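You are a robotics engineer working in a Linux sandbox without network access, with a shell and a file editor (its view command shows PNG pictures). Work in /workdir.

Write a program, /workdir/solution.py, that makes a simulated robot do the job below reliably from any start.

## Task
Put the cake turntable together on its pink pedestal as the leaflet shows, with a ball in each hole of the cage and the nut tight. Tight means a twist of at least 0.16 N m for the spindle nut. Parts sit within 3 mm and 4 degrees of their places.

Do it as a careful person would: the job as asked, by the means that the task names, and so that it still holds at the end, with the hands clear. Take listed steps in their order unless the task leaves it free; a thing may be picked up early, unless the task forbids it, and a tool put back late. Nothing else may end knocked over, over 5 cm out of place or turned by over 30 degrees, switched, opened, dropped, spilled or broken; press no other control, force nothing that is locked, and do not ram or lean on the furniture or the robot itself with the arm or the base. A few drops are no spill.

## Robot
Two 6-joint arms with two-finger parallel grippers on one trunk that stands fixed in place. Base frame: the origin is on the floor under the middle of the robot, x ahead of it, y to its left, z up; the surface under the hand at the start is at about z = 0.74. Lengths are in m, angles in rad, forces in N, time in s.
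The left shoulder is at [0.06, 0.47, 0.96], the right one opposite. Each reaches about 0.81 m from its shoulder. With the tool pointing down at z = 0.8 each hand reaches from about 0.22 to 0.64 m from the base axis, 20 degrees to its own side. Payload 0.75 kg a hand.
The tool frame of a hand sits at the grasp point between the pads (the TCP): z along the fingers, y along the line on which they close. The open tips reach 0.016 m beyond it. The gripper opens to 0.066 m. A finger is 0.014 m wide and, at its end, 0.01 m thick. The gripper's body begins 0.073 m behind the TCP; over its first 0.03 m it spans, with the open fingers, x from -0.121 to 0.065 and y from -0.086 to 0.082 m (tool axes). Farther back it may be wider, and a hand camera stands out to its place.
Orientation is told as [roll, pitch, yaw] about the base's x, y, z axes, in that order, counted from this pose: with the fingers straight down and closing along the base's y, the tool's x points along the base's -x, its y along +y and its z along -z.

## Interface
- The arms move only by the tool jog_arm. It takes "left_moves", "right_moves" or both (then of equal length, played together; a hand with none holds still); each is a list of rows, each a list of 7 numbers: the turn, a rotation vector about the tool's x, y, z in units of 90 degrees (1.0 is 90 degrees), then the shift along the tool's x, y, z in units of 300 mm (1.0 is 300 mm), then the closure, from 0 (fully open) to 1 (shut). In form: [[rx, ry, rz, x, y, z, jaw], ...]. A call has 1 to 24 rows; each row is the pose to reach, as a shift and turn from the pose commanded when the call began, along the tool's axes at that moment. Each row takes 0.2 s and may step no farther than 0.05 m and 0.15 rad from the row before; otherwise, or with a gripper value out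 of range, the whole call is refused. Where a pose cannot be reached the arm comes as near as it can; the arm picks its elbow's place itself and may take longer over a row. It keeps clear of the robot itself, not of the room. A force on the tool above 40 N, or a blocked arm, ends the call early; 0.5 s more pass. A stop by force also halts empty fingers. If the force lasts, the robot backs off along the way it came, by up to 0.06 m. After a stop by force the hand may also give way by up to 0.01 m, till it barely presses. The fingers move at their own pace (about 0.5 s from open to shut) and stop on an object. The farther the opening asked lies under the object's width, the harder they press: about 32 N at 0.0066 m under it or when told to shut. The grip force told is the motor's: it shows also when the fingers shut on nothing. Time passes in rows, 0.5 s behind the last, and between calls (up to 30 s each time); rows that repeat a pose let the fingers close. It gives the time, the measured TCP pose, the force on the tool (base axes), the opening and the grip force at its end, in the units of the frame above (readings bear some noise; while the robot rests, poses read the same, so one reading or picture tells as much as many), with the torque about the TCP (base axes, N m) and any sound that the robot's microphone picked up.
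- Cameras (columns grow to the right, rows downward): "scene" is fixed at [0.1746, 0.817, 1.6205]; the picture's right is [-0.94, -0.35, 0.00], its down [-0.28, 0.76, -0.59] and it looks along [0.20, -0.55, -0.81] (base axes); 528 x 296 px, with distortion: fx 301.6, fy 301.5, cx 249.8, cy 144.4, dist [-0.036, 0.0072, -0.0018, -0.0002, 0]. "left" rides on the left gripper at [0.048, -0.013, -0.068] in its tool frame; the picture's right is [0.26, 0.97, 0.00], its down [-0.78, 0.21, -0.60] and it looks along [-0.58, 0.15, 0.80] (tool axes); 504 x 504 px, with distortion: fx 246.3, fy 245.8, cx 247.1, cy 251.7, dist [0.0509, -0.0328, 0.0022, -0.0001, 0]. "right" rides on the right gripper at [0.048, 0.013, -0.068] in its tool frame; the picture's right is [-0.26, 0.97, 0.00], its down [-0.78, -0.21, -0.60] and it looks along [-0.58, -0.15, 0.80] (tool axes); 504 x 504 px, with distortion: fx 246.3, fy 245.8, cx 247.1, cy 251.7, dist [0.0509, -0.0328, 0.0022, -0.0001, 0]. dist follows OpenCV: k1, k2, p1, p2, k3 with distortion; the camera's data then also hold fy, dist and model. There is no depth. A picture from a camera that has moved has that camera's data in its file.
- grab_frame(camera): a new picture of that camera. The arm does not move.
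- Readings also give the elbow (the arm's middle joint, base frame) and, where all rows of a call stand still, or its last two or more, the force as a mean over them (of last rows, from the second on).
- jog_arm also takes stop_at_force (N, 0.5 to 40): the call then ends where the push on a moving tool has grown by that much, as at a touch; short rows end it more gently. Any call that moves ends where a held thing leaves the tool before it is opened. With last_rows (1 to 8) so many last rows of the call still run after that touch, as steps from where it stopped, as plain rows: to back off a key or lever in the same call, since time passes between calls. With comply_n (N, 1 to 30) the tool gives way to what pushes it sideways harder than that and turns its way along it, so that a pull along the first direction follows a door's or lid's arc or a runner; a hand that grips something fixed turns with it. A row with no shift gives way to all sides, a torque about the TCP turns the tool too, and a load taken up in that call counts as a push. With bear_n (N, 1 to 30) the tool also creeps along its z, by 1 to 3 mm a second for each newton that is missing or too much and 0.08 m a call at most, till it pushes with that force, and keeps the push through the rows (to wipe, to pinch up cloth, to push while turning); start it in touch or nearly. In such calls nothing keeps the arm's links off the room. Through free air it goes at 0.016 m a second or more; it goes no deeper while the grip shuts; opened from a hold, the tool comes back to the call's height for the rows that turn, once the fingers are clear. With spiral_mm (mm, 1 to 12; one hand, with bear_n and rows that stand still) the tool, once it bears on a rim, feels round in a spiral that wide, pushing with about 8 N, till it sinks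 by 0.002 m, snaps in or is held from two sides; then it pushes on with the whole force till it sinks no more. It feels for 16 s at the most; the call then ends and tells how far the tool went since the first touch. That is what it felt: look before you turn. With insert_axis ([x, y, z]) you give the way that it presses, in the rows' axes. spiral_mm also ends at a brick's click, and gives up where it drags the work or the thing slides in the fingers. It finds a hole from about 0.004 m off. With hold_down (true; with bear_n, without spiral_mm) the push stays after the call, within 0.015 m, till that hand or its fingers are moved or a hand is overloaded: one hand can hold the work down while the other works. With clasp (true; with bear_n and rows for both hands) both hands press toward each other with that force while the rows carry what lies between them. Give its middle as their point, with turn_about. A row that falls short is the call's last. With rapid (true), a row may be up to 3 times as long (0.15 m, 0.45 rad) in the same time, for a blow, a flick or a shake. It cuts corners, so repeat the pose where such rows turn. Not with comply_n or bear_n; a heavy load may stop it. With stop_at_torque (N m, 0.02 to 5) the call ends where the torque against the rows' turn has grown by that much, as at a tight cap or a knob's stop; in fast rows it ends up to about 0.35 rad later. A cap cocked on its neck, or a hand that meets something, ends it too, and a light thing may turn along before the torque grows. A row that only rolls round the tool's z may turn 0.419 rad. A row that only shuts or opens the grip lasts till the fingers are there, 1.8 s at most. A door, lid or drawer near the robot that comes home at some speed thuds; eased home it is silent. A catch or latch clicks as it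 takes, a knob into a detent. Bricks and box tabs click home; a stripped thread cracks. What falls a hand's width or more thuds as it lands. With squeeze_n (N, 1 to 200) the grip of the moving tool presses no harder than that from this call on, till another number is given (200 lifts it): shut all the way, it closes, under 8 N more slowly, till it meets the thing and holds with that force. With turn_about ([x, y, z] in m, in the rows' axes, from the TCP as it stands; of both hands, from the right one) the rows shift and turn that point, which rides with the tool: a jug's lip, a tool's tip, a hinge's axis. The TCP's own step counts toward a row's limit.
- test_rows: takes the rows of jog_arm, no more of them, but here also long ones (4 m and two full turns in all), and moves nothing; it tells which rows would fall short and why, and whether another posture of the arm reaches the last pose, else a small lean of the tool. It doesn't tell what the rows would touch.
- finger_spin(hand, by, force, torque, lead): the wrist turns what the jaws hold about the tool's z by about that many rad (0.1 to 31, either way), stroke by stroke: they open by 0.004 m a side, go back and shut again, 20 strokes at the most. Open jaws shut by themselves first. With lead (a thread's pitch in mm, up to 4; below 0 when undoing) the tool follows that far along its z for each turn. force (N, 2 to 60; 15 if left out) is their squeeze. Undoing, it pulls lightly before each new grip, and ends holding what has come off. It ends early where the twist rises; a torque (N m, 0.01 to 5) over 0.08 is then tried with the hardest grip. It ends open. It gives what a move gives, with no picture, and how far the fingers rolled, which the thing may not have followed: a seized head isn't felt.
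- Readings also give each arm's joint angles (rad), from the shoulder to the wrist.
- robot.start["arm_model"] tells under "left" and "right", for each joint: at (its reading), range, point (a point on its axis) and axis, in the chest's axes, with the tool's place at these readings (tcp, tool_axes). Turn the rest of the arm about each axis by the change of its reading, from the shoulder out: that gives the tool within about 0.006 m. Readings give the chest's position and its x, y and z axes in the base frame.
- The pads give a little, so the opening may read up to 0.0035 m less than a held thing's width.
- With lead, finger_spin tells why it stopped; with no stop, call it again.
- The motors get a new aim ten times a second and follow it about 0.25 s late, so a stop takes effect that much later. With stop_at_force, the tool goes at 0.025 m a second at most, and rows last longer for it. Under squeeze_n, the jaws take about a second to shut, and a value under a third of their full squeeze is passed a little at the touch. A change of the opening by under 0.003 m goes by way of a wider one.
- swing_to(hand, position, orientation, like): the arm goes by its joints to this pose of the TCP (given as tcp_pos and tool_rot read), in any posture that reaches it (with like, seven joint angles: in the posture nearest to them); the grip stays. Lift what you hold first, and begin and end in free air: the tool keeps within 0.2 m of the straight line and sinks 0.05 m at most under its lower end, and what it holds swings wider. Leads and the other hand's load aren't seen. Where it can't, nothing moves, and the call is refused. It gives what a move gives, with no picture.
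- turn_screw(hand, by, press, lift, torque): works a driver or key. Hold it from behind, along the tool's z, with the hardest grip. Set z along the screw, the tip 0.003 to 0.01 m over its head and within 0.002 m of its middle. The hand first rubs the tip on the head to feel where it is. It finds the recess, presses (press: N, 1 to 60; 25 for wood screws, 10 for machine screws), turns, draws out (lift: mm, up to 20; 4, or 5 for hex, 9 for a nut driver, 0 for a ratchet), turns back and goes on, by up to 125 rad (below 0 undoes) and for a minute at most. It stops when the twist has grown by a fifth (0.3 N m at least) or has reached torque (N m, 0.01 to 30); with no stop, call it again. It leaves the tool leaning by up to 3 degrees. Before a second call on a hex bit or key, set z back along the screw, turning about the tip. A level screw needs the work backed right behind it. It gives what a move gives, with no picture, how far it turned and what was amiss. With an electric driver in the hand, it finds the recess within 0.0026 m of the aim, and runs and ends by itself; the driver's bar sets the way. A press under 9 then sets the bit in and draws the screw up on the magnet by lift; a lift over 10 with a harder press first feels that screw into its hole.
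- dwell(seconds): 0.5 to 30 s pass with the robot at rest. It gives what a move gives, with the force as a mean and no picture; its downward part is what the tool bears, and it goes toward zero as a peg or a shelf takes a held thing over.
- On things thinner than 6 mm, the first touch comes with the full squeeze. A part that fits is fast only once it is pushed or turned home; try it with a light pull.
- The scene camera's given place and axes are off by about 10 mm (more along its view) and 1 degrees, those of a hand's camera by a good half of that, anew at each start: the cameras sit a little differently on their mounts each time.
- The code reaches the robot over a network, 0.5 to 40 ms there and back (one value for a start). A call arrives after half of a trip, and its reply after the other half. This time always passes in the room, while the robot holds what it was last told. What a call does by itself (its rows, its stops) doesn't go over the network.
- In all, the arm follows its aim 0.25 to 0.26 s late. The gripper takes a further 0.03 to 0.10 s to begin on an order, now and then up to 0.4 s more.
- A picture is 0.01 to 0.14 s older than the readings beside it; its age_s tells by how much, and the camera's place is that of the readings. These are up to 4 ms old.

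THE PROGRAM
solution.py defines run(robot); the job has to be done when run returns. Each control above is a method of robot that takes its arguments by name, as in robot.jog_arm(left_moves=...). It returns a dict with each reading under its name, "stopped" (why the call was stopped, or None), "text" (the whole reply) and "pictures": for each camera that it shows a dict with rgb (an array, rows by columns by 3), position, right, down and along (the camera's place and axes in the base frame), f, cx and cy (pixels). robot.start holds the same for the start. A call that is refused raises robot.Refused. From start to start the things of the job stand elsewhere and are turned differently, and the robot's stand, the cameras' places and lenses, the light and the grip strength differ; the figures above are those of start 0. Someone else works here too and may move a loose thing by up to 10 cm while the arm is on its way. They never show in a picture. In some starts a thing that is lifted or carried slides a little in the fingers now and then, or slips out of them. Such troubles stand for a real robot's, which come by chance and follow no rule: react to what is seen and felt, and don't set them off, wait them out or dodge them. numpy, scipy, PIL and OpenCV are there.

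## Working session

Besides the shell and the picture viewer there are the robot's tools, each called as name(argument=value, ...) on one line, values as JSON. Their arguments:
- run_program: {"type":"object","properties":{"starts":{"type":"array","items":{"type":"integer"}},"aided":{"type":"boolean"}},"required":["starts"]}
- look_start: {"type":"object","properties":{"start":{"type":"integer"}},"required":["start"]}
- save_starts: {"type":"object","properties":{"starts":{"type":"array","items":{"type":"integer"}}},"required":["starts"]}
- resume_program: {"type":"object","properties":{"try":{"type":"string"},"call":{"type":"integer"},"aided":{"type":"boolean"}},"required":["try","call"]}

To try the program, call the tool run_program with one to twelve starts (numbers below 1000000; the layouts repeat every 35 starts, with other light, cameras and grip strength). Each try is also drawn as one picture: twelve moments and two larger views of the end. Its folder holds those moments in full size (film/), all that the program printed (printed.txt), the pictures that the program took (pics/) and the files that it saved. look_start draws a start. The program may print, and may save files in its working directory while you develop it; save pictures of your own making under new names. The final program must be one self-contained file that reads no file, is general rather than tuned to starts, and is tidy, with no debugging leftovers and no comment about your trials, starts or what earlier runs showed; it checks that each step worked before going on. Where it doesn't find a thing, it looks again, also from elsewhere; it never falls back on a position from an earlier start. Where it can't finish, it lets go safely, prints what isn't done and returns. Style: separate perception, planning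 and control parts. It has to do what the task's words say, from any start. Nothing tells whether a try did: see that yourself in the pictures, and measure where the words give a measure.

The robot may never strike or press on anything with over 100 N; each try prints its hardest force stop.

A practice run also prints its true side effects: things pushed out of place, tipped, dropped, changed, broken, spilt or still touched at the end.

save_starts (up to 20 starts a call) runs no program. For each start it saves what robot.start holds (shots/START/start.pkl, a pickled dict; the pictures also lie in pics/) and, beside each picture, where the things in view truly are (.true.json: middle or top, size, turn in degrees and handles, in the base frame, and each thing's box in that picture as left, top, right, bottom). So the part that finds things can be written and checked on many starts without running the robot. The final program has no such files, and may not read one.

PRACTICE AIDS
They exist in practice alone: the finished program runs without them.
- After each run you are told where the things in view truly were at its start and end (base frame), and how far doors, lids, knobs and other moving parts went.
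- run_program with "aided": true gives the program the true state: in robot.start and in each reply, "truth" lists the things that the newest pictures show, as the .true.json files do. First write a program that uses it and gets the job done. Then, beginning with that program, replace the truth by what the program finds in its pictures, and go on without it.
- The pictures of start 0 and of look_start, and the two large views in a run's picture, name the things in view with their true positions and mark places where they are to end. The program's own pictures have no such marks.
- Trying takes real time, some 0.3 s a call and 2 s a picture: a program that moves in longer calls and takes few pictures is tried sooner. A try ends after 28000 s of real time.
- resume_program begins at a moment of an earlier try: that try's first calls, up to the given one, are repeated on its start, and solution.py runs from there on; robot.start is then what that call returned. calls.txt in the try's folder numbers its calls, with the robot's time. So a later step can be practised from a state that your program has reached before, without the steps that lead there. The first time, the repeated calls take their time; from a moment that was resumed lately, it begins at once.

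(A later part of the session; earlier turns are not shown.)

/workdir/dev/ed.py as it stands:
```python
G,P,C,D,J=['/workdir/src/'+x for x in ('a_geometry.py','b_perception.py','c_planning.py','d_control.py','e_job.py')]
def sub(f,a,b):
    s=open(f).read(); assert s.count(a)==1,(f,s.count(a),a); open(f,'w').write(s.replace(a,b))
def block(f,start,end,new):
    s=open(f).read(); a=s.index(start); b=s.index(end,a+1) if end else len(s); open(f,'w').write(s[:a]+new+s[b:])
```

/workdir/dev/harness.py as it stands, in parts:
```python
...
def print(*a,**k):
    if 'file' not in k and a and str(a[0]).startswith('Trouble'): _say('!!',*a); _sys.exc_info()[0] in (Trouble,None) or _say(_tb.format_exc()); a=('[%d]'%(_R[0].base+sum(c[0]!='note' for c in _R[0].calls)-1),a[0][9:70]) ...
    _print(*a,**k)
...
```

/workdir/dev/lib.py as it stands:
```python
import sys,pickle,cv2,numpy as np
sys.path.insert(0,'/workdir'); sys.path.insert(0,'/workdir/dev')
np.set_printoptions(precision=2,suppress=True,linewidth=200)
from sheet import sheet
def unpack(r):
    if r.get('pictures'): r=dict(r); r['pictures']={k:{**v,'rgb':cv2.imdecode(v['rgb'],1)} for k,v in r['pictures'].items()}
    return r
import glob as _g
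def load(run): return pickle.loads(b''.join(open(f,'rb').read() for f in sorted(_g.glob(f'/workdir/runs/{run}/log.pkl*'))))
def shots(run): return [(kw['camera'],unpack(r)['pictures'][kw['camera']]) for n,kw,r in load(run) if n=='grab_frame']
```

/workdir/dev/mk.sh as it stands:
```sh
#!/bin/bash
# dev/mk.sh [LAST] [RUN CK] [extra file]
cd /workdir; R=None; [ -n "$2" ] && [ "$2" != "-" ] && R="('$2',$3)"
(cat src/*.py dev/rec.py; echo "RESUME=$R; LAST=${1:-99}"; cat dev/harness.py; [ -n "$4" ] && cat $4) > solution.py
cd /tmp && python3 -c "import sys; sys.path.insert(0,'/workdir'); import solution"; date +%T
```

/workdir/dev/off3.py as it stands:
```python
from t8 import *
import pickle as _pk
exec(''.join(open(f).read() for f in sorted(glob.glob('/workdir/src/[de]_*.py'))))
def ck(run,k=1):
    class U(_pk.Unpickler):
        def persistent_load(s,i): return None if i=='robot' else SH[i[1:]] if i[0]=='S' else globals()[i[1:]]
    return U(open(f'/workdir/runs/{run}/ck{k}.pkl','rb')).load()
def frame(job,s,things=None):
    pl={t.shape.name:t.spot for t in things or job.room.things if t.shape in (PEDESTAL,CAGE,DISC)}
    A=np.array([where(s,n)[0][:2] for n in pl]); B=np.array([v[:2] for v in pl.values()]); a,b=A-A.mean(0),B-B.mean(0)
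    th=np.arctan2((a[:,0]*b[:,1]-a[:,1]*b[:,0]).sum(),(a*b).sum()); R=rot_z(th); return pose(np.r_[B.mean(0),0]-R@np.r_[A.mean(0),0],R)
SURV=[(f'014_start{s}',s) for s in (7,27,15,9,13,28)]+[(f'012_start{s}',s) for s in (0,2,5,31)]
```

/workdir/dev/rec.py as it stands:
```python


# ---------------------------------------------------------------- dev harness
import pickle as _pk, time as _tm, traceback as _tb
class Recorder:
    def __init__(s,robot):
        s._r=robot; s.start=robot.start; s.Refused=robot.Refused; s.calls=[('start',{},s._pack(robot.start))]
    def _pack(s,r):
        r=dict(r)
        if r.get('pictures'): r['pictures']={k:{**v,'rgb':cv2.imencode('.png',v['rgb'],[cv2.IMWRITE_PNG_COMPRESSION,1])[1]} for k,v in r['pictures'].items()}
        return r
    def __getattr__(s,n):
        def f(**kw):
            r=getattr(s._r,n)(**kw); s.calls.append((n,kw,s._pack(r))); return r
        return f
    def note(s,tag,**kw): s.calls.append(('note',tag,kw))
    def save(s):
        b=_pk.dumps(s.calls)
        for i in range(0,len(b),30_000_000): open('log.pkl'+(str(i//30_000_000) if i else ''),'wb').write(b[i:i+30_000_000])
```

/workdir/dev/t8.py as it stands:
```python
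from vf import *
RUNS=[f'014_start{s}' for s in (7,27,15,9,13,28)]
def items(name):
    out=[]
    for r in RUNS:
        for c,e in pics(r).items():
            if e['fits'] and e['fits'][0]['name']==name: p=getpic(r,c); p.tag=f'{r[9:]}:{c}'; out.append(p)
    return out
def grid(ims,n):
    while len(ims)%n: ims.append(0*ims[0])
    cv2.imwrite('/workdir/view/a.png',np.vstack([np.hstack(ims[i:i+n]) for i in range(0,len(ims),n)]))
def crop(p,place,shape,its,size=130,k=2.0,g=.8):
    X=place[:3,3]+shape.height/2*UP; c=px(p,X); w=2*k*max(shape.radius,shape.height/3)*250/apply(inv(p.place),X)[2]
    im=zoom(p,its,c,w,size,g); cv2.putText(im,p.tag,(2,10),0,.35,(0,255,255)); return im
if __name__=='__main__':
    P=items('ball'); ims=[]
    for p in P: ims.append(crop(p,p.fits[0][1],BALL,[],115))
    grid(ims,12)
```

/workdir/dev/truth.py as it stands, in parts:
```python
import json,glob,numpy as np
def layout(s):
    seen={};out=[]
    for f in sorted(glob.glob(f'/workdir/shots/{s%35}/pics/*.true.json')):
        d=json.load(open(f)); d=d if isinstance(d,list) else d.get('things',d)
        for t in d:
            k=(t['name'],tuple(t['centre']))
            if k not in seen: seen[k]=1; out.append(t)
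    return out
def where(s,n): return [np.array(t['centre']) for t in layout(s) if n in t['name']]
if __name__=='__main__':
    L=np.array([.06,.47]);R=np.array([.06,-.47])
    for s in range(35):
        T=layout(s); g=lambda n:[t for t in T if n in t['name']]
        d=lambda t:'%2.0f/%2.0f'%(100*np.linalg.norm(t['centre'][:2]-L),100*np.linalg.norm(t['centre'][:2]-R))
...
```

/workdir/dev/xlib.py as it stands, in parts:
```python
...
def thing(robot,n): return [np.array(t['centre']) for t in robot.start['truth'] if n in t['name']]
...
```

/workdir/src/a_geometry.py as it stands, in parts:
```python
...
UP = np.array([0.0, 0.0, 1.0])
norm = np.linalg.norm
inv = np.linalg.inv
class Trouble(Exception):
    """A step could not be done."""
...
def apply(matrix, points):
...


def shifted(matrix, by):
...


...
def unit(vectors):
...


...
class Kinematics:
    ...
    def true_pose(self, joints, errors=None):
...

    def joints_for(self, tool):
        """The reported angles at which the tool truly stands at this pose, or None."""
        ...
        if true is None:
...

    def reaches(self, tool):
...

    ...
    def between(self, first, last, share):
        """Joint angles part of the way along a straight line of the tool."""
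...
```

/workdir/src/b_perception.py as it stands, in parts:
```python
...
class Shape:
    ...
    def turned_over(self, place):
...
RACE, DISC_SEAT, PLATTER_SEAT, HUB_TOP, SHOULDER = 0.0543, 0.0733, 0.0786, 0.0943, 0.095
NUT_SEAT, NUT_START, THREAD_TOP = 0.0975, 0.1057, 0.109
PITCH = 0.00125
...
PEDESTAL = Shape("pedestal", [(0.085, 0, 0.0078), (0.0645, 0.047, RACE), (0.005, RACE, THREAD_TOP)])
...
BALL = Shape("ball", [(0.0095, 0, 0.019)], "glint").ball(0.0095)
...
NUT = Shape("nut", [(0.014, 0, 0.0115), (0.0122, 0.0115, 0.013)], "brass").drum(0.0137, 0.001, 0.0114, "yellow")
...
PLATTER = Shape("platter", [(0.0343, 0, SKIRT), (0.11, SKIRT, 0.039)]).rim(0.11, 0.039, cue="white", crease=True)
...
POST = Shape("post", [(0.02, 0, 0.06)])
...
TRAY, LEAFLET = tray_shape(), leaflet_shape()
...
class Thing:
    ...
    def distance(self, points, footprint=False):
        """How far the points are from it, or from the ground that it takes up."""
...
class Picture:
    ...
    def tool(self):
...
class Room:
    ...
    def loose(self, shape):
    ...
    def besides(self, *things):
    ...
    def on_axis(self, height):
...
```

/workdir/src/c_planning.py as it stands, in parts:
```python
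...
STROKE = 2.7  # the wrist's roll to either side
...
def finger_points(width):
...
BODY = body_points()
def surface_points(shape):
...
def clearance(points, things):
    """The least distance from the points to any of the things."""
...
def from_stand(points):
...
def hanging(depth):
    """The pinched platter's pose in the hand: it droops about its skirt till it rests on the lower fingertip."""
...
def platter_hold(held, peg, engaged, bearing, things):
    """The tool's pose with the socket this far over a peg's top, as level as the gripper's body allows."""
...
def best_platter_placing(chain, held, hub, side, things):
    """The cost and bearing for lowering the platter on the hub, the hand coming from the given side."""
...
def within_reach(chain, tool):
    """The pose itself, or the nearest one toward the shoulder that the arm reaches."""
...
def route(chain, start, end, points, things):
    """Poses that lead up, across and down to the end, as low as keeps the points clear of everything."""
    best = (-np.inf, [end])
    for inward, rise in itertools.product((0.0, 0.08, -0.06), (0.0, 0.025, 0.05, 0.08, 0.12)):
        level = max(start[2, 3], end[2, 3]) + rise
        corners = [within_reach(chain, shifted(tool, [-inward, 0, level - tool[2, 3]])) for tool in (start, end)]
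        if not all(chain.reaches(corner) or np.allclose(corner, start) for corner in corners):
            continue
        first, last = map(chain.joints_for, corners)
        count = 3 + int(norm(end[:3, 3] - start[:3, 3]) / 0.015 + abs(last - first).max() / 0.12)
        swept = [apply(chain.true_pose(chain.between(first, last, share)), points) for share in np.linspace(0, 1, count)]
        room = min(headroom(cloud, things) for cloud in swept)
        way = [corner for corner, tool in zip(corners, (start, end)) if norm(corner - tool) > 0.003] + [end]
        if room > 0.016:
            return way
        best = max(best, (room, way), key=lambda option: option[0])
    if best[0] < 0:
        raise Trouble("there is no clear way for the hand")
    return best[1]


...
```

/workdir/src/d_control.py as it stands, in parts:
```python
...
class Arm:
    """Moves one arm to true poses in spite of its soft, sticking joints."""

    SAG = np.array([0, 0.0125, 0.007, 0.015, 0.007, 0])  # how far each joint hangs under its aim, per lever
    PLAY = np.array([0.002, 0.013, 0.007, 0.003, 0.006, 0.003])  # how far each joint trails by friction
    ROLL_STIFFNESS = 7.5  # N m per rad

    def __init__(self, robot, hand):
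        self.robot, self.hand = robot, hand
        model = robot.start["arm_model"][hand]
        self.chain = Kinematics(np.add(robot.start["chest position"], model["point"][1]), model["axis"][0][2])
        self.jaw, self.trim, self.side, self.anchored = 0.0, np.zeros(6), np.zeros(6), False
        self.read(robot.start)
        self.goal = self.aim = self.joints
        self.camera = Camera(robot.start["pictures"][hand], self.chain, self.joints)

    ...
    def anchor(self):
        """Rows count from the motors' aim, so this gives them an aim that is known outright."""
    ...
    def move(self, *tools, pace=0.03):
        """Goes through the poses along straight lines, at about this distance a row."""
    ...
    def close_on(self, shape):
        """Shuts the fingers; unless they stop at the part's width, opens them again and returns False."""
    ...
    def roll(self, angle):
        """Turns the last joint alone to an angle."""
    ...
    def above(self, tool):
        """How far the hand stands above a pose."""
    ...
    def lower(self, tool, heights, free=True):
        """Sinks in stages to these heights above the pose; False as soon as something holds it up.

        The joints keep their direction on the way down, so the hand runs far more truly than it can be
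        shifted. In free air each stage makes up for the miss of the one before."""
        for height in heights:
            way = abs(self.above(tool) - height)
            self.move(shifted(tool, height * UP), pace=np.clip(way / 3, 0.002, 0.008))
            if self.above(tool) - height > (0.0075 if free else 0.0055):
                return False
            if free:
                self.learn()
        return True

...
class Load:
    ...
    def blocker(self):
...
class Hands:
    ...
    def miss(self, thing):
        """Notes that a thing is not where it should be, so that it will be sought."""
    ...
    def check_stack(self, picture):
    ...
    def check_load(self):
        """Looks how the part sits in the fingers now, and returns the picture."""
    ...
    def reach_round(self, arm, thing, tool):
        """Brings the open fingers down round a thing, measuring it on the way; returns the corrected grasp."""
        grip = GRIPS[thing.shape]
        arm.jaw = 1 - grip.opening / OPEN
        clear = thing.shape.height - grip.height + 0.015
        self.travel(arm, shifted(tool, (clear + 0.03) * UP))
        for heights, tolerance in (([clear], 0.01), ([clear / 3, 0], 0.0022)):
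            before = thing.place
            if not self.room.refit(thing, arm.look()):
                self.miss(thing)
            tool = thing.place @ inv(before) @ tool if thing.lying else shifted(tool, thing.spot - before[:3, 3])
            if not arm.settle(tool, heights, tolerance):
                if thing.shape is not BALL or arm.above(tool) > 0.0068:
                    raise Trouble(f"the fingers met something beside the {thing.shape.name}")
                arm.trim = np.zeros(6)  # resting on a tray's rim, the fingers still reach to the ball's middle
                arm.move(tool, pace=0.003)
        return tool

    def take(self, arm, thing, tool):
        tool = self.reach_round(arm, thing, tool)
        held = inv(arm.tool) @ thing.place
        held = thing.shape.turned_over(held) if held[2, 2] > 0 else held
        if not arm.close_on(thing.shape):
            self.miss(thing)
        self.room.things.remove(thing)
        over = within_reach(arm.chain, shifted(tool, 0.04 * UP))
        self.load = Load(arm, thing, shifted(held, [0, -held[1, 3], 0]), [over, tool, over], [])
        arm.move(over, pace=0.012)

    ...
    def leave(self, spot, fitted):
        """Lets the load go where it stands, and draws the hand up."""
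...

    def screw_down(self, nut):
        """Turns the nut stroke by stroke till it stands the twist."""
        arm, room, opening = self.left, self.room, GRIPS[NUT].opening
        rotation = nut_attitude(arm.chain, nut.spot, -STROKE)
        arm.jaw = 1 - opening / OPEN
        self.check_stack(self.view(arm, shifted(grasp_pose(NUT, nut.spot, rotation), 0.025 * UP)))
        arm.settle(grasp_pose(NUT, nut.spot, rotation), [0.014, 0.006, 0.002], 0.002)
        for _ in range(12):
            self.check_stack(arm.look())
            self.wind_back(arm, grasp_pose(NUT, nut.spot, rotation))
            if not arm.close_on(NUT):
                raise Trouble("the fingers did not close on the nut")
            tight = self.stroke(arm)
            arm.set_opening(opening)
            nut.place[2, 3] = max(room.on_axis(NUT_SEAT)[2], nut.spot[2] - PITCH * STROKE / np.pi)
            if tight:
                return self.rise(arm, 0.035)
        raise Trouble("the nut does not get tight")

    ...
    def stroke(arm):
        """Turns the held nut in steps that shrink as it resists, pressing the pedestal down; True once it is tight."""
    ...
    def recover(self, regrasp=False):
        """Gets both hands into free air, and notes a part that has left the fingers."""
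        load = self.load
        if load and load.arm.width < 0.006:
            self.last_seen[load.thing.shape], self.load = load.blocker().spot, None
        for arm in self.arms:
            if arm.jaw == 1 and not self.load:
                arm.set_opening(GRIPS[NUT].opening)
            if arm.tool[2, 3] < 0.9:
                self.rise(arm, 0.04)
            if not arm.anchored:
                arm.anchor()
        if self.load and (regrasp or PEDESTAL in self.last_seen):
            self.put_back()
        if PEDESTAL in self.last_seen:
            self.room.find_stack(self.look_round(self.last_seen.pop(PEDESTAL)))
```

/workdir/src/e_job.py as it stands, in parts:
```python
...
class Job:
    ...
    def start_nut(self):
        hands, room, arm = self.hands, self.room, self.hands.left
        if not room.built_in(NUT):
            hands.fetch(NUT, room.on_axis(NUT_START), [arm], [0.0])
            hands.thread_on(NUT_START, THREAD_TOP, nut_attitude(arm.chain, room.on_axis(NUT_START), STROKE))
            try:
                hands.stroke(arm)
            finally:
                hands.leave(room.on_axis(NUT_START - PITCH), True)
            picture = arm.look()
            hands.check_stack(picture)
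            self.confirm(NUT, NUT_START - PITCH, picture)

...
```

View /workdir/view/a.png

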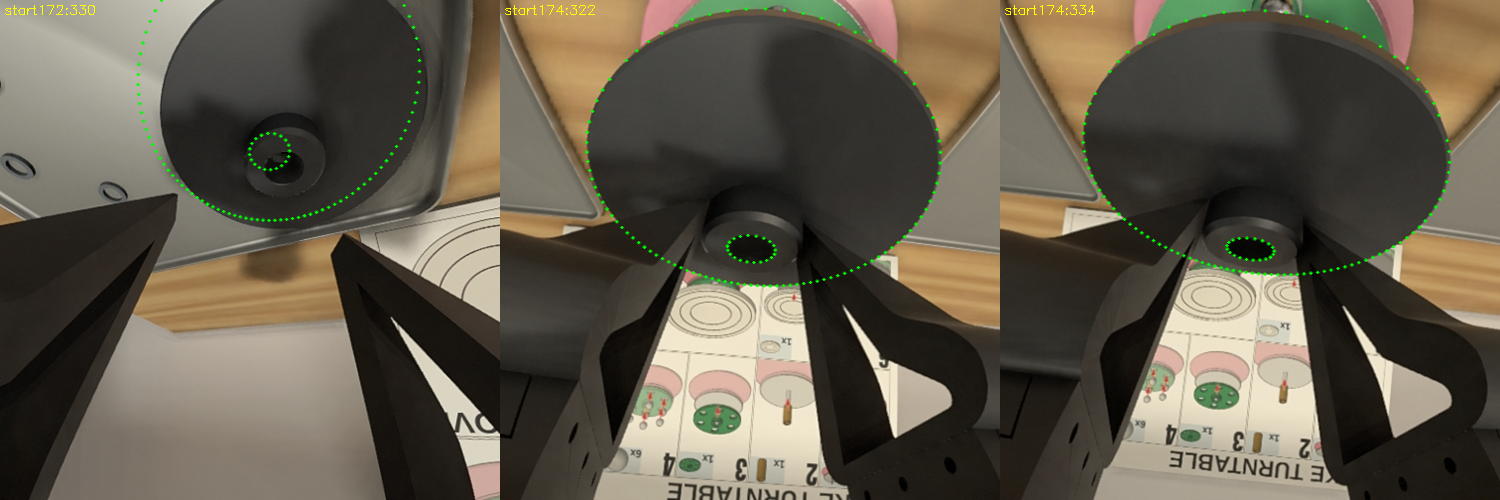

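```bash
cd /workdir; export OMP_NUM_THREADS=1 OPENBLAS_NUM_THREADS=1; cp -r src old/src_ctx9; PYTHONPATH=dev python3 - <<'E'
from ed import *
sub(D,'''            if self.above(tool) - height > (0.0075 if free else 0.0055):
                return False
''','''            felt = self.reply[self.hand + "_wrist_force"][2] > self.CONTACT
            if self.above(tool) - height > (0.0015 if felt else 0.0075 if free else 0.0055):
                return False
''')
sub(D,'''    ROLL_STIFFNESS = 7.5  # N m per rad
''','''    ROLL_STIFFNESS = 7.5  # N m per rad
    CONTACT = 15  # N; a push from below that the joints' friction does not explain
''')
sub(D,'''        for heights, tolerance in (([clear], 0.01), ([clear / 3, 0], 0.0022)):
''','''        crowded = clearance(apply(tool, finger_points(grip.opening)), self.room.besides(thing)) < 0.004
        for heights, tolerance in (([clear], 0.01), ([clear / 3, 0.003, 0] if crowded else [clear / 3, 0], 0.0022)):
''')
sub(D,'''                if thing.shape is not BALL or arm.above(tool) > 0.0068:
                    raise Trouble(f"the fingers met something beside the {thing.shape.name}")
                arm.trim = np.zeros(6)  # resting on a tray's rim, the fingers still reach to the ball's middle
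                arm.move(tool, pace=0.003)
''','''                if thing.shape not in (BALL, NUT) or arm.above(tool) > 0.0068:
                    raise Trouble(f"the fingers met something beside the {thing.shape.name}")
                arm.trim = np.zeros(6)  # resting on a tray's rim, the fingers still reach far enough down these
                arm.move(shifted(tool, max(0, arm.above(tool) - 0.003) * UP), pace=0.003)
''')
sub(D,'''        held = inv(arm.tool) @ thing.place
        held = thing.shape.turned_over(held) if held[2, 2] > 0 else held
        if not arm.close_on(thing.shape):
            self.miss(thing)
''','''        if not arm.close_on(thing.shape):
            self.miss(thing)
        held = inv(arm.tool) @ thing.place
        held = thing.shape.turned_over(held) if held[2, 2] > 0 else held
''')
sub(D,'''    def screw_down(self, nut):
''','''    def catch_thread(self):
        """Gives the held nut its first turn, and lets it go only if it is seen to be on the thread."""
        arm, room = self.load.arm, self.room
        self.stroke(arm)
        self.check_stack(self.check_load())
        off = self.load.blocker().spot - room.on_axis(NUT_START - PITCH)
        if max(norm(off[:2]), off[2]) > 0.0028:
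            arm.roll(STROKE + 0.1)
            raise Trouble("the nut has not caught the thread")

    def screw_down(self, nut):
''')
sub(J,'''            try:
                hands.stroke(arm)
            finally:
                hands.leave(room.on_axis(NUT_START - PITCH), True)
''','''            hands.catch_thread()
            hands.leave(room.on_axis(NUT_START - PITCH), True)
''')
E
grep -n "def " src/a_geometry.py | head -40
```

```text
35:def rot_y(angle):
40:def rot_z(angle):
45:def pose(position=(0, 0, 0), rotation=np.eye(3)):
51:def twist(six):
56:def untwist(matrix):
60:def apply(matrix, points):
64:def shifted(matrix, by):
68:def attitude(heading, lean=0.0, roll=0.0):
73:def unit(vectors):
77:def compass(count, first=0.0):
90:    def __init__(self, shoulder, sign):
94:    def forward(self, joints):
102:    def inverse(self, tool):
116:    def levers(joints):
122:    def slip(self, joints, errors):
126:    def true_pose(self, joints, errors=None):
130:    def joints_for(self, tool):
137:    def reaches(self, tool):
141:    def heading_to(self, point):
144:    def between(self, first, last, share):
```

```bash
cd /workdir; export OMP_NUM_THREADS=1 OPENBLAS_NUM_THREADS=1; PYTHONPATH=dev python3 - <<'E'
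from ed import *
block(D,'    def catch_thread(self):','    def screw_down(self, nut):','''    def catch_thread(self):
        """Gives the held nut its first turn and lets it go; if it is seen off the thread, turns it back instead."""
        arm, room, astray = self.load.arm, self.room, False
        try:
            self.stroke(arm)
            self.check_stack(self.check_load())
            off = self.load.blocker().spot - room.on_axis(NUT_START - PITCH)
            astray = max(norm(off[:2]), off[2]) > 0.0028
        finally:
            if not astray:
                self.leave(room.on_axis(NUT_START - PITCH), True)
        if astray:
            arm.roll(STROKE + 0.1)
            raise Trouble("the nut has not caught the thread")

''')
sub(J,'''            hands.catch_thread()
            hands.leave(room.on_axis(NUT_START - PITCH), True)
''','''            hands.catch_thread()
''')
E
sed -n '/def catch_thread/,/def wind_back/p' src/d_control.py | head -30; dev/mk.sh 13 031_start179 12
```

```text
    def catch_thread(self):
        """Gives the held nut its first turn and lets it go; if it is seen off the thread, turns it back instead."""
        arm, room, astray = self.load.arm, self.room, False
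        try:
            self.stroke(arm)
            self.check_stack(self.check_load())
            off = self.load.blocker().spot - room.on_axis(NUT_START - PITCH)
            astray = max(norm(off[:2]), off[2]) > 0.0028
        finally:
            if not astray:
                self.leave(room.on_axis(NUT_START - PITCH), True)
        if astray:
            arm.roll(STROKE + 0.1)
            raise Trouble("the nut has not caught the thread")

    def screw_down(self, nut):
        """Turns the nut stroke by stroke till it stands the twist."""
        arm, room, opening = self.left, self.room, GRIPS[NUT].opening
        rotation = nut_attitude(arm.chain, nut.spot, -STROKE)
        arm.jaw = 1 - opening / OPEN
        self.check_stack(self.view(arm, shifted(grasp_pose(NUT, nut.spot, rotation), 0.025 * UP)))
        arm.settle(grasp_pose(NUT, nut.spot, rotation), [0.014, 0.006, 0.002], 0.002)
        for _ in range(12):
            self.check_stack(arm.look())
            self.wind_back(arm, grasp_pose(NUT, nut.spot, rotation))
            if not arm.close_on(NUT):
                raise Trouble("the fingers did not close on the nut")
            tight = self.stroke(arm)
            arm.set_opening(opening)
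            nut.place[2, 3] = max(room.on_axis(NUT_SEAT)[2], nut.spot[2] - PITCH * STROKE / np.pi)
18:39:19
```

resume_program(try="031_start179", call=354)

```text
start 179: the program ran to its end; ended at 777 s after 45 calls; force stops 0; side effects: none; picture: runs/032_start179/film.png
truly, at the start (base frame, m): turntable pedestal middle [0.346, 0.298, 0.794], turned 158.0 degrees; brass bush middle [0.51, 0.305, 0.761], turned -46.0 degrees; ball cage middle [0.359, 0.006, 0.753], turned -16.0 degrees; steel ball middle [0.498, -0.233, 0.749], turned -92.0 degrees; steel ball middle [0.276, -0.125, 0.749], turned 179.0 degrees; steel ball middle [0.319, -0.142, 0.753], turned 78.0 degrees; steel ball middle [0.383, 0.154, 0.749], turned 108.0 degrees; steel ball middle [0.537, -0.235, 0.749], turned -90.0 degrees; steel ball middle [0.352, -0.248, 0.749], turned -50.0 degrees; bearing disc middle [0.538, -0.022, 0.754], turned -170.0 degrees; turntable platter middle [0.498, 0.573, 0.789], turned -90.0 degrees; spindle nut middle [0.599, 0.287, 0.746], turned 160.0 degrees; bearing tray middle [0.46, -0.045, 0.746], turned -90.0 degrees
truly, at the end (base frame, m): turntable pedestal middle [0.347, 0.298, 0.794], turned 158.0 degrees; ball cage middle [0.346, 0.297, 0.804], turned 18.0 degrees; steel ball middle [0.336, 0.251, 0.804], turned -42.0 degrees; steel ball middle [0.301, 0.282, 0.804], turned -28.0 degrees; bearing disc middle [0.347, 0.297, 0.824], turned -122.0 degrees; turntable platter middle [0.498, 0.573, 0.789], turned -90.0 degrees; spindle nut middle [0.347, 0.298, 0.85], turned 43.0 degrees; platter tray middle [0.453, 0.572, 0.772], turned -90.0 degrees; bearing tray middle [0.462, -0.044, 0.746], turned -90.0 degrees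; turntable leaflet middle [0.748, 0.294, 0.873], turned -90.0 degrees
ok 12
```

```bash
cd /workdir; grep -v " roll " runs/032_start179/dev.txt | cut -c1-170 | tail -22; grep " roll " runs/032_start179/dev.txt | awk 'NR%4==0' | cut -c1-100; dev/mk.sh 14 031_start176 12
```

```text
364   l move [338.1, 300.7, 898.2] lean 0.00 miss [1.4, -1.1, 1.4] w 26.3 
365   fit nut [339.6, 299.2, 880.9] moved [-0.3, 0.5, -0.8] tilt [3.5, 49.8] 0.588 20
365   held nut [-0.3, 0.0, 19.0] [-35.6, -33.4, -998.8] at [339.6, 299.2, 880.9] [3.5, 49.8]
365   fit turntable [338.7, 300.8, 741.1] moved [0.4, 0.4, 0.1] tilt [12.9, -17.4] 0.901 100
366   l move [340.0, 298.7, 881.1] lean 0.00 miss [1.3, -1.0, -0.5] w 26.3 
367   fit nut [340.5, 297.6, 861.0] moved [-0.4, -0.0, -0.3] tilt [29.8, 66.0] 0.559 19
367   held nut [-0.5, 0.4, 19.3] [-43.3, -59.5, -997.3] at [340.5, 297.6, 861.0] [29.8, 66.0]
367   fit turntable [338.8, 300.7, 741.1] moved [-1.1, 1.5, 0.0] tilt [11.9, -15.5] 0.911 92
368   l move [340.3, 298.6, 874.4] lean 0.00 miss [0.1, -0.7, 0.3] w 26.3 
369   l move [340.3, 298.6, 871.4] lean 0.00 miss [-0.0, -0.7, 0.4] w 26.3 
370   l move [340.3, 298.6, 864.6] lean 0.00 miss [0.1, 1.6, 2.2] w 26.3 
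371   nudge [-0.0, -0.0, -5.0] [339.3, 301.0, 862.9]
395   nudge [0.0, 0.0, 4.0] [339.8, 300.9, 861.8]
396   fit nut [339.8, 299.5, 843.6] moved [0.2, -0.0, 1.3] tilt [-26.2, 27.7] 0.618 21
396   held nut [-0.3, 0.4, 18.0] [-29.3, -26.2, -999.2] at [339.8, 299.5, 843.6] [-26.2, 27.7]
396   fit turntable [339.9, 299.4, 741.1] moved [0.0, 0.2, -0.1] tilt [7.5, -2.2] 0.905 76
397   l jaw 0.044 w 44.2 0.1 
398   l move [340.3, 298.6, 908.6] lean 0.00 miss [0.9, 0.4, 1.6] w 44.2 
399   fit turntable [339.4, 300.0, 741.1] moved [-1.2, 0.8, -0.0] tilt [14.8, -3.5] 0.94 110
399   fit nut [339.6, 299.9, 841.7] moved [-1.2, 0.2, -3.7] tilt [1.6, 15.8] 0.667 32
399 cpu 1.523
399 STEP 13
375   roll 1.615 -> 1.628 wind 0.07 0.11 [338.9, 301.1, 862.4] w 26.3 
379   roll 0.648 -> 0.660 wind 0.07 0.02 [338.9, 301.1, 862.4] w 26.3 
383   roll -0.363 -> -0.349 wind 0.08 0.11 [339.3, 301.2, 861.8] w 26.3 
387   roll -1.386 -> -1.368 wind 0.11 0.11 [339.8, 301.3, 861.8] w 26.3 
391   roll -2.418 -> -2.403 wind 0.09 0.11 [339.8, 300.9, 861.8] w 26.3 
18:49:24
```

resume_program(try="031_start176", call=304)

```text
start 176: the program ran to its end; ended at 727 s after 31 calls; force stops 1, the hardest at 42 N; side effects: none; picture: runs/033_start176/film.png
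truly, at the start (base frame, m): turntable pedestal middle [0.395, 0.276, 0.794], turned 76.0 degrees; brass bush middle [0.537, 0.221, 0.761], turned 44.0 degrees; ball cage middle [0.4, 0.007, 0.753], turned 93.0 degrees; steel ball middle [0.475, 0.136, 0.749], turned 46.0 degrees; steel ball middle [0.274, 0.131, 0.749], turned 54.0 degrees; steel ball middle [0.367, -0.084, 0.753], turned 73.0 degrees; steel ball middle [0.473, -0.238, 0.749], turned 59.0 degrees; steel ball middle [0.312, -0.247, 0.749], turned -1.0 degrees; steel ball middle [0.574, 0.144, 0.749], turned -110.0 degrees; bearing disc middle [0.563, -0.014, 0.754], turned 6.0 degrees; turntable platter middle [0.49, 0.561, 0.789], turned -90.0 degrees; spindle nut middle [0.305, 0.444, 0.75], turned 151.0 degrees; bearing tray middle [0.46, -0.045, 0.746], turned -90.0 degrees
truly, at the end (base frame, m): turntable pedestal middle [0.395, 0.276, 0.794], turned 76.0 degrees; ball cage middle [0.395, 0.275, 0.804], turned 111.0 degrees; bearing disc middle [0.395, 0.276, 0.824], turned 85.0 degrees; turntable platter middle [0.49, 0.561, 0.789], turned -90.0 degrees; spindle nut middle [0.305, 0.444, 0.75], turned 151.0 degrees; platter tray middle [0.445, 0.56, 0.772], turned -90.0 degrees
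[307] the fingers met something beside the nut. [311] the fingers met something beside the nut. [315] the fingers met something beside the nut. [319] the fingers met something beside the nut. [323] the fingers met something beside the nut. [327] the fingers met something beside the nut. [331] the fingers met something beside the nut. [335] the fingers met something beside the nut. FAILED 12 starting the nut
```

```bash
cd /workdir; cut -c1-170 runs/033_start176/dev.txt | head -20; cd dev; python3 - <<'E'
from off2 import *
L=[c for c in load('033_start176') if c[0]!='note']
for n in range(0,9):
    r=L[n][2]
    if 'left_tcp_pos' in r: print(n+304,L[n][0],np.round(r['left_joint angles'],3),r['left_tcp_pos'],r['left_wrist_force'],r['left_ft_torque'],r.get('stopped'))
E
tail -5 /workdir/runs/033_start176/calls.txt; head -3 /workdir/runs/033_start176/calls.txt
```

```text
304 STEP 12 starting the nut
305   l move [304.2, 448.8, 817.2] lean 0.00 miss [0.4, 0.3, 19.4] w 44.4 
306   fit nut [304.6, 447.1, 744.2] moved [-0.2, -0.2, 0.2] tilt [-0.7, 0.2] 0.792 38
307   l move [304.6, 447.1, 787.4] lean 0.00 miss [1.6, 0.1, 18.9] w 44.4 
307 !! Trouble: the fingers met something beside the nut.
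308   l move [304.6, 447.1, 827.4] lean 0.00 miss [1.9, -1.3, 21.2] w 44.4 
309   l move [304.6, 447.1, 817.4] lean 0.00 miss [1.0, -0.3, 20.4] w 44.4 
310   fit nut [304.5, 447.1, 744.3] moved [-0.3, 0.0, 0.1] tilt [-0.1, -0.7] 0.833 40
311   l move [304.5, 447.1, 787.5] lean 0.00 miss [2.0, -1.1, 19.9] w 44.4 
311 !! Trouble: the fingers met something beside the nut.
312   l move [304.5, 447.1, 827.5] lean 0.00 miss [1.9, -1.1, 22.1] w 44.4 
313   l move [304.5, 447.1, 817.5] lean 0.00 miss [1.1, -1.0, 20.7] w 44.4 
314   fit nut [304.4, 447.1, 744.5] moved [-0.3, 0.0, 0.2] tilt [-0.4, -0.4] 0.812 39
315   l move [304.4, 447.1, 787.7] lean 0.00 miss [1.2, -1.6, 19.1] w 44.4 
315 !! Trouble: the fingers met something beside the nut.
316   l move [304.4, 447.1, 827.7] lean 0.00 miss [2.0, -0.8, 21.9] w 44.4 
317   l move [304.4, 447.1, 817.7] lean 0.00 miss [0.3, -0.3, 19.9] w 44.4 
318   fit nut [304.3, 447.3, 744.6] moved [-0.3, -0.0, 0.1] tilt [-0.3, -0.4] 0.812 39
319   l move [304.3, 447.3, 787.8] lean 0.00 miss [2.2, -0.4, 20.1] w 44.4 
319 !! Trouble: the fingers met something beside the nut.
304 start [0.52 0.22 0.   1.82 0.02 1.1  0.06] [0.3975, 0.2744, 0.9042] [0.2, -0.9, -7.7] [-0.06, -0.37, -0.06] None
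305 jog_arm [ 0.08 -0.04  0.    2.47  0.03  0.7   0.49] [0.3051, 0.446, 0.8362] [1.4, -0.3, 5.3] [0.05, 0.36, -0.01] None
307 jog_arm [0.09 0.07 0.   2.49 0.04 0.57 0.49] [0.3061, 0.4445, 0.8058] [2.3, 0.1, 5.6] [0.12, 0.35, -0.1] None
308 jog_arm [ 0.09 -0.07  0.    2.45  0.04  0.75  0.49] [0.3069, 0.4428, 0.8482] [-0.1, -0.7, -8.5] [0.06, -0.37, -0.04] None
309 jog_arm [ 0.09 -0.04  0.    2.47  0.03  0.7   0.75] [0.3059, 0.4435, 0.8374] [1.0, -0.3, 6.0] [0.1, 0.34, -0.1] None
311 jog_arm [0.09 0.06 0.   2.49 0.04 0.58 0.75] [0.3064, 0.444, 0.807] [3.1, 0.2, 5.8] [0.07, 0.38, -0.09] None
312 jog_arm [ 0.09 -0.08  0.    2.45  0.03  0.76  0.76] [0.3065, 0.4433, 0.8493] [0.0, 0.9, -8.6] [-0.09, -0.35, 0.08] None
331 712.8 s jog_arm
332 714.5 s jog_arm
333 725.1 s jog_arm
334 725.1 s grab_frame
335 726.9 s jog_arm
1 0.9 s swing_to
2 1.6 s swing_to
3 6.8 s jog_arm
```

```bash
cd /workdir; export OMP_NUM_THREADS=1 OPENBLAS_NUM_THREADS=1; PYTHONPATH=dev python3 - <<'E'
from ed import *
sub(D,'''            if not arm.anchored:
                arm.anchor()
''','''            if not arm.anchored or abs(arm.joints - arm.goal).max() > 0.035:
                arm.anchor()
''')
E
dev/mk.sh 14 031_start176 12
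```

```text
19:02:23
```

resume_program(try="031_start176", call=304)

```text
start 176: the program ran to its end; ended at 910 s after 275 calls; force stops 0; side effects: none; picture: runs/034_start176/film.png
truly, at the start (base frame, m): turntable pedestal middle [0.395, 0.276, 0.794], turned 76.0 degrees; brass bush middle [0.537, 0.221, 0.761], turned 44.0 degrees; ball cage middle [0.4, 0.007, 0.753], turned 93.0 degrees; steel ball middle [0.475, 0.136, 0.749], turned 46.0 degrees; steel ball middle [0.274, 0.131, 0.749], turned 54.0 degrees; steel ball middle [0.367, -0.084, 0.753], turned 73.0 degrees; steel ball middle [0.473, -0.238, 0.749], turned 59.0 degrees; steel ball middle [0.312, -0.247, 0.749], turned -1.0 degrees; steel ball middle [0.574, 0.144, 0.749], turned -110.0 degrees; bearing disc middle [0.563, -0.014, 0.754], turned 6.0 degrees; turntable platter middle [0.49, 0.561, 0.789], turned -90.0 degrees; spindle nut middle [0.305, 0.444, 0.75], turned 151.0 degrees; bearing tray middle [0.46, -0.045, 0.746], turned -90.0 degrees
truly, at the end (base frame, m): turntable pedestal middle [0.396, 0.275, 0.794], turned 76.0 degrees; ball cage middle [0.396, 0.275, 0.804], turned 111.0 degrees; bearing disc middle [0.396, 0.276, 0.824], turned 85.0 degrees; turntable platter middle [0.488, 0.563, 0.789], turned -90.0 degrees; spindle nut middle [0.396, 0.275, 0.844], turned -119.0 degrees; platter tray middle [0.443, 0.563, 0.772], turned -90.0 degrees; turntable leaflet middle [0.742, 0.26, 0.873], turned -90.0 degrees; bearing tray middle [0.46, -0.045, 0.746], turned -90.0 degrees
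[307] the fingers met something beside the nut. ok 13
```

```bash
cd /workdir; grep -v " roll " runs/034_start176/dev.txt | cut -c1-150 | sed -n 5,42p; cd dev; export OMP_NUM_THREADS=1 OPENBLAS_NUM_THREADS=1; cat > t55.py <<'E'
from off3 import *
j=ck('031_start191',14); room=j.room; arm=j.hands.left; ch=arm.chain
L=[c for c in load('031_start191') if c[0]!='note']
q=np.delete(L[631][2]['left_joint angles'],2); start=ch.true_pose(q)
pl=room.loose(PLATTER)[0]; things=room.besides(pl)
print([(t.shape.name,(t.spot*1e3).round()) for t in things if t.shape in (TRAY,POST,PEDESTAL,LEAFLET)])
held=hanging(.025); held[:3,3]=[.0028,-.067,.0811]; z=unit(np.array([.0086,.9382,.3459])); x=unit(held[:3,0]-z*(held[:3,0]@z)); held[:3,:3]=np.c_[x,np.cross(z,x),z]
side=-np.sign(q[3]); cost,b=best_platter_placing(ch,held,room.on_axis(HUB_TOP),side,things); print(q.round(2),side,cost,b)
end=platter_hold(held,room.on_axis(HUB_TOP),-.04,b,things); print(start[:3,3],end[:3,3],ch.joints_for(end).round(2))
parts=dict(body=BODY,fing=finger_points(.0137),pl=apply(held,surface_points(PLATTER)))
for inward, rise in itertools.product((0.0, 0.08, -0.06), (0.0, 0.025, 0.05, 0.08, 0.12)):
    level = max(start[2, 3], end[2, 3]) + rise
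    corners = [within_reach(ch, shifted(tool, [-inward, 0, level - tool[2, 3]])) for tool in (start, end)]
    if not all(ch.reaches(c) or np.allclose(c,start) for c in corners): print(inward,rise,'unreach',[ch.reaches(c) for c in corners]); continue
    first,last=map(ch.joints_for,corners); R=[]
    for s in np.linspace(0,1,30):
        T=ch.true_pose(ch.between(first,last,s))
        for n,p in parts.items():
            c=apply(T,p); R+=[(from_stand(c),n,'stand',s)]+[(t.distance(c).min(),n,t.shape.name,s) for t in things]
    print(inward,rise,min(R))
E
python3 t55.py
```

```text
307 !! Trouble: the fingers met something beside the nut.
308   l move [304.5, 446.9, 827.4] lean 0.00 miss [2.7, -1.0, 22.0] w 44.4 
310   l move [304.5, 446.9, 817.4] lean 0.00 miss [-0.9, -0.2, -1.1] w 44.4 
311   fit nut [304.5, 447.0, 744.4] moved [-0.3, -0.3, 0.1] tilt [-0.4, -0.3] 0.75 36
312   l move [304.5, 447.0, 787.6] lean 0.00 miss [-0.8, -0.0, -1.4] w 44.4 
313   fit nut [304.2, 446.9, 744.5] moved [-0.5, -0.4, 0.1] tilt [-0.5, -1.3] 0.688 33
314   l move [304.2, 446.9, 771.1] lean 0.00 miss [-0.6, -0.2, -0.2] w 44.4 
315   l move [304.2, 446.9, 765.7] lean 0.00 miss [-0.5, -0.3, 2.0] w 43.9 
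316   l move [304.2, 446.9, 764.7] lean 0.00 miss [-0.1, -0.6, 3.0] w 43.8 
317   l jaw 0 w 26.4 32.9 
318   l move [304.2, 446.9, 802.7] lean 0.00 miss [-0.6, -0.5, 1.1] w 26.4 
319   l move [360.5, 480.4, 802.5] lean 0.02 miss [-1.9, -1.2, -1.4] w 26.4 
320   fit nut [359.1, 479.8, 777.0] moved [1.1, 0.6, -0.8] tilt [-3.1, -21.7] 0.784 29
320   held nut [-0.4, 0.4, 24.3] [12.1, -33.3, -999.4] at [359.1, 479.8, 777.0] [-3.1, -21.7]
321   l move [359.6, 480.0, 780.3] lean 0.02 miss [-1.9, -1.0, -1.4] w 26.4 
322   l move [359.6, 480.0, 772.3] lean 0.02 miss [-1.4, 0.2, -0.6] w 26.4 
323   l move [359.6, 480.0, 767.3] lean 0.02 miss [-2.5, 0.1, 0.2] w 26.4 
324   l jaw 0.044 w 44.5 0.1 
325   l move [359.6, 480.0, 812.3] lean 0.02 miss [-1.1, -0.0, 0.3] w 44.5 
326   l move [360.0, 480.0, 817.2] lean 0.00 miss [-1.2, 0.7, -0.7] w 44.5 
327   fit nut [357.5, 479.9, 743.9] moved [-0.3, 0.0, -0.1] tilt [-1.5, 0.4] 0.875 42
328   l move [357.5, 479.9, 787.1] lean 0.00 miss [-1.5, 0.5, -1.1] w 44.5 
329   fit nut [357.4, 479.9, 743.6] moved [-0.3, 0.1, -0.3] tilt [-2.6, 0.1] 0.812 39
330   l move [357.4, 479.9, 770.1] lean 0.00 miss [-0.5, 0.3, -0.5] w 44.5 
331   l move [357.4, 479.9, 761.8] lean 0.00 miss [-2.2, 0.2, -1.2] w 44.5 
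332   l move [357.4, 479.9, 777.8] lean 0.00 miss [0.5, -0.4, 1.4] w 44.5 
333   l move [357.4, 479.9, 767.8] lean 0.00 miss [1.3, -0.6, 0.6] w 44.5 
334   l move [357.4, 479.9, 761.8] lean 0.00 miss [0.6, -0.6, 0.3] w 44.5 
335   l jaw 0 w 27.3 33.1 
336   l move [357.4, 479.9, 801.8] lean 0.00 miss [0.8, -0.6, 2.1] w 27.3 
338   l move [397.0, 277.9, 897.9] lean 0.00 miss [-0.9, 1.4, -0.7] w 27.3 
339   fit nut [396.2, 278.9, 879.4] moved [-0.0, -0.3, 0.8] tilt [-19.0, 19.4] 0.714 25
339   held nut [0.3, 0.2, 17.4] [-31.1, 5.5, -999.5] at [396.2, 278.9, 879.4] [-19.0, 19.4]
339   fit turntable [396.4, 279.3, 741.1] moved [-0.7, 1.4, 0.4] tilt [-2.0, -10.0] 0.886 93
340   l move [396.3, 278.5, 879.5] lean 0.00 miss [-0.5, -0.2, -1.3] w 27.3 
341   fit nut [396.7, 278.0, 860.9] moved [0.2, -0.1, -0.2] tilt [-52.3, 40.4] 0.686 24
341   held nut [0.4, 0.1, 17.6] [-64.8, 20.5, -997.7] at [396.7, 278.0, 860.9] [-52.3, 40.4]
341   fit turntable [396.3, 279.4, 741.0] moved [0.1, 1.0, -0.1] tilt [-2.6, -8.3] 0.922 95
[('pedestal', array([460., 209., 741.])), ('leaflet', array([652., 212., 740.])), ('tray', array([460., -97., 740.])), ('tray', array([459., 529., 740.])), ('post', array([504., 530., 744.]))]
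[-0.94  0.85  1.86  1.12  2.18  1.96] -1.0 0.7047828576893957 -1.1782186175571427
[0.34 0.61 0.91] [0.42 0.3  0.91] [-0.01  0.76  2.23  2.    1.9   1.69]
0.0 0.0 (np.float64(-0.03163788217961297), 'body', 'stand', np.float64(0.10344827586206896))
0.0 0.025 (np.float64(-0.02523366051053033), 'body', 'stand', np.float64(0.3103448275862069))
0.0 0.05 (np.float64(-0.025131154874197037), 'body', 'stand', np.float64(0.0))
0.0 0.08 unreach [np.False_, np.True_]
0.0 0.12 unreach [np.False_, np.True_]
0.08 0.0 (np.float64(-0.05741138656456635), 'body', 'stand', np.float64(0.27586206896551724))
0.08 0.025 (np.float64(-0.03354106154283332), 'body', 'stand', np.float64(0.48275862068965514))
0.08 0.05 (np.float64(-0.037042637745666074), 'body', 'stand', np.float64(0.06896551724137931))
0.08 0.08 (np.float64(-0.006314356620326977), 'body', 'stand', np.float64(0.0))
0.08 0.12 unreach [np.False_, np.True_]
-0.06 0.0 (np.float64(-0.01625320838191746), 'body', 'stand', np.float64(0.0))
-0.06 0.025 (np.float64(-0.022019754294513194), 'body', 'stand', np.float64(0.10344827586206896))
-0.06 0.05 (np.float64(-0.004436110483145933), 'body', 'stand', np.float64(0.0))
-0.06 0.08 unreach [np.False_, np.True_]
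-0.06 0.12 unreach [np.False_, np.True_]
```

```bash
cd /workdir; export OMP_NUM_THREADS=1 OPENBLAS_NUM_THREADS=1; sed -n 80,149p src/a_geometry.py; PYTHONPATH=dev python3 - <<'E'
from ed import *
sub(C,'''    for inward, rise in itertools.product((0.0, 0.08, -0.06), (0.0, 0.025, 0.05, 0.08, 0.12)):
''','''    for direct, inward, rise in itertools.product((False, True), (0.0, 0.08, -0.06), (0.0, 0.025, 0.05, 0.08, 0.12)):
''')
sub(C,'''        if not all(chain.reaches(corner) or np.allclose(corner, start) for corner in corners):
            continue
''','''        corners[0] = start if direct else corners[0]
        if not all(corner is start or chain.reaches(corner) for corner in corners):
            continue
''')
E
cd dev; cat >> t55.py <<'E'
pts=np.vstack(list(parts.values())); print([w[:3,3] for w in route(ch,start,end,pts,things)])
E
python3 t55.py | tail -1
```

```text
    return np.c_[np.cos(angles), np.sin(angles), np.zeros(count)]


class Kinematics:
    """One arm's chain, and how far its true joint angles lie from the ones it reports."""

    UPPER, FORE, HAND = np.array([0.0595, 0.0, 0.3]), 0.3, 0.1997
    LOW = np.array([-2.9, -1.7, 0.5, -2.9, 0.15, -2.9])
    HIGH = np.array([2.9, 1.17, 3.0, 2.9, 2.1, 2.9])

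    def __init__(self, shoulder, sign):
        self.shoulder, self.sign = np.array(shoulder, float), sign
        self.errors = np.zeros(12)  # six joint offsets, three kinds of give, a shift of the shoulder

    def forward(self, joints):
        rotation = rot_z(self.sign * joints[0]) @ rot_y(joints[1])
        elbow = self.shoulder + rotation @ self.UPPER
        rotation = rotation @ rot_y(joints[2])
        wrist = elbow + self.FORE * rotation[:, 2]
        rotation = rotation @ rot_z(self.sign * joints[3]) @ rot_y(joints[4]) @ rot_z(self.sign * joints[5])
        return pose(wrist + self.HAND * rotation[:, 2], rotation)

    def inverse(self, tool):
        """Joint angles with the elbow up and the wrist bent forward, or None beyond the reach."""
        wrist = tool[:3, 3] - self.HAND * tool[:3, 2] - self.shoulder
        upper, crank = norm(self.UPPER), np.arctan2(self.UPPER[0], self.UPPER[2])
        cosine = (wrist @ wrist - upper ** 2 - self.FORE ** 2) / (2 * upper * self.FORE)
        if abs(cosine) > 1:
            return None
        bend, waist = np.arccos(cosine), np.arctan2(wrist[1], wrist[0])
        lift = np.arctan2(norm(wrist[:2]), wrist[2]) - np.arctan2(self.FORE * np.sin(bend), upper + self.FORE * cosine)
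        rest = (rot_z(waist) @ rot_y(lift + bend)).T @ tool[:3, :3]
        return np.array([self.sign * waist, lift - crank, bend + crank, self.sign * np.arctan2(rest[1, 2], rest[0, 2]),
                         np.arccos(np.clip(rest[2, 2], -1, 1)), self.sign * np.arctan2(rest[2, 1], -rest[2, 0])])

    @staticmethod
    def levers(joints):
        """How strongly the arm's own weight bears on each joint."""
        fore, (sin_roll, sin_bend), (cos_roll, cos_bend) = joints[1] + joints[2], np.sin(joints[3:5]), np.cos(joints[3:5])
        return np.array([0, np.sin(joints[1] + 0.2) + np.sin(fore), np.sin(fore), -np.sin(fore) * sin_bend * sin_roll,
                         np.sin(fore) * cos_bend + np.cos(fore) * sin_bend * cos_roll, 0])

    def slip(self, joints, errors):
        """True minus reported angles: an offset of each joint, and some give under the weight."""
        return errors[:6] + errors[[6, 6, 7, 8, 8, 8]] * self.levers(joints)

    def true_pose(self, joints, errors=None):
        errors = self.errors if errors is None else errors
        return shifted(self.forward(joints + self.slip(joints, errors)), errors[9:12])

    def joints_for(self, tool):
        """The reported angles at which the tool truly stands at this pose, or None."""
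        true = self.inverse(shifted(tool, -self.errors[9:]))
        if true is None:
            return None
        return true - self.slip(true - self.slip(true, self.errors), self.errors)

    def reaches(self, tool):
        joints = self.joints_for(tool)
        return joints is not None and (joints > self.LOW).all() and (joints < self.HIGH).all()

    def heading_to(self, point):
        return np.arctan2(point[1] - self.shoulder[1], point[0] - self.shoulder[0])

    def between(self, first, last, share):
        """Joint angles part of the way along a straight line of the tool."""
        joints = first + share * (last - first)
        place = (1 - share) * self.forward(first)[:3, 3] + share * self.forward(last)[:3, 3]
        straight = self.inverse(pose(place, self.forward(joints)[:3, :3]))
        return joints if straight is None else straight
[array([0.42, 0.3 , 0.91])]
```

```bash
cd /workdir; export OMP_NUM_THREADS=1 OPENBLAS_NUM_THREADS=1; dev/mk.sh 99
```

```text
19:09:49
```

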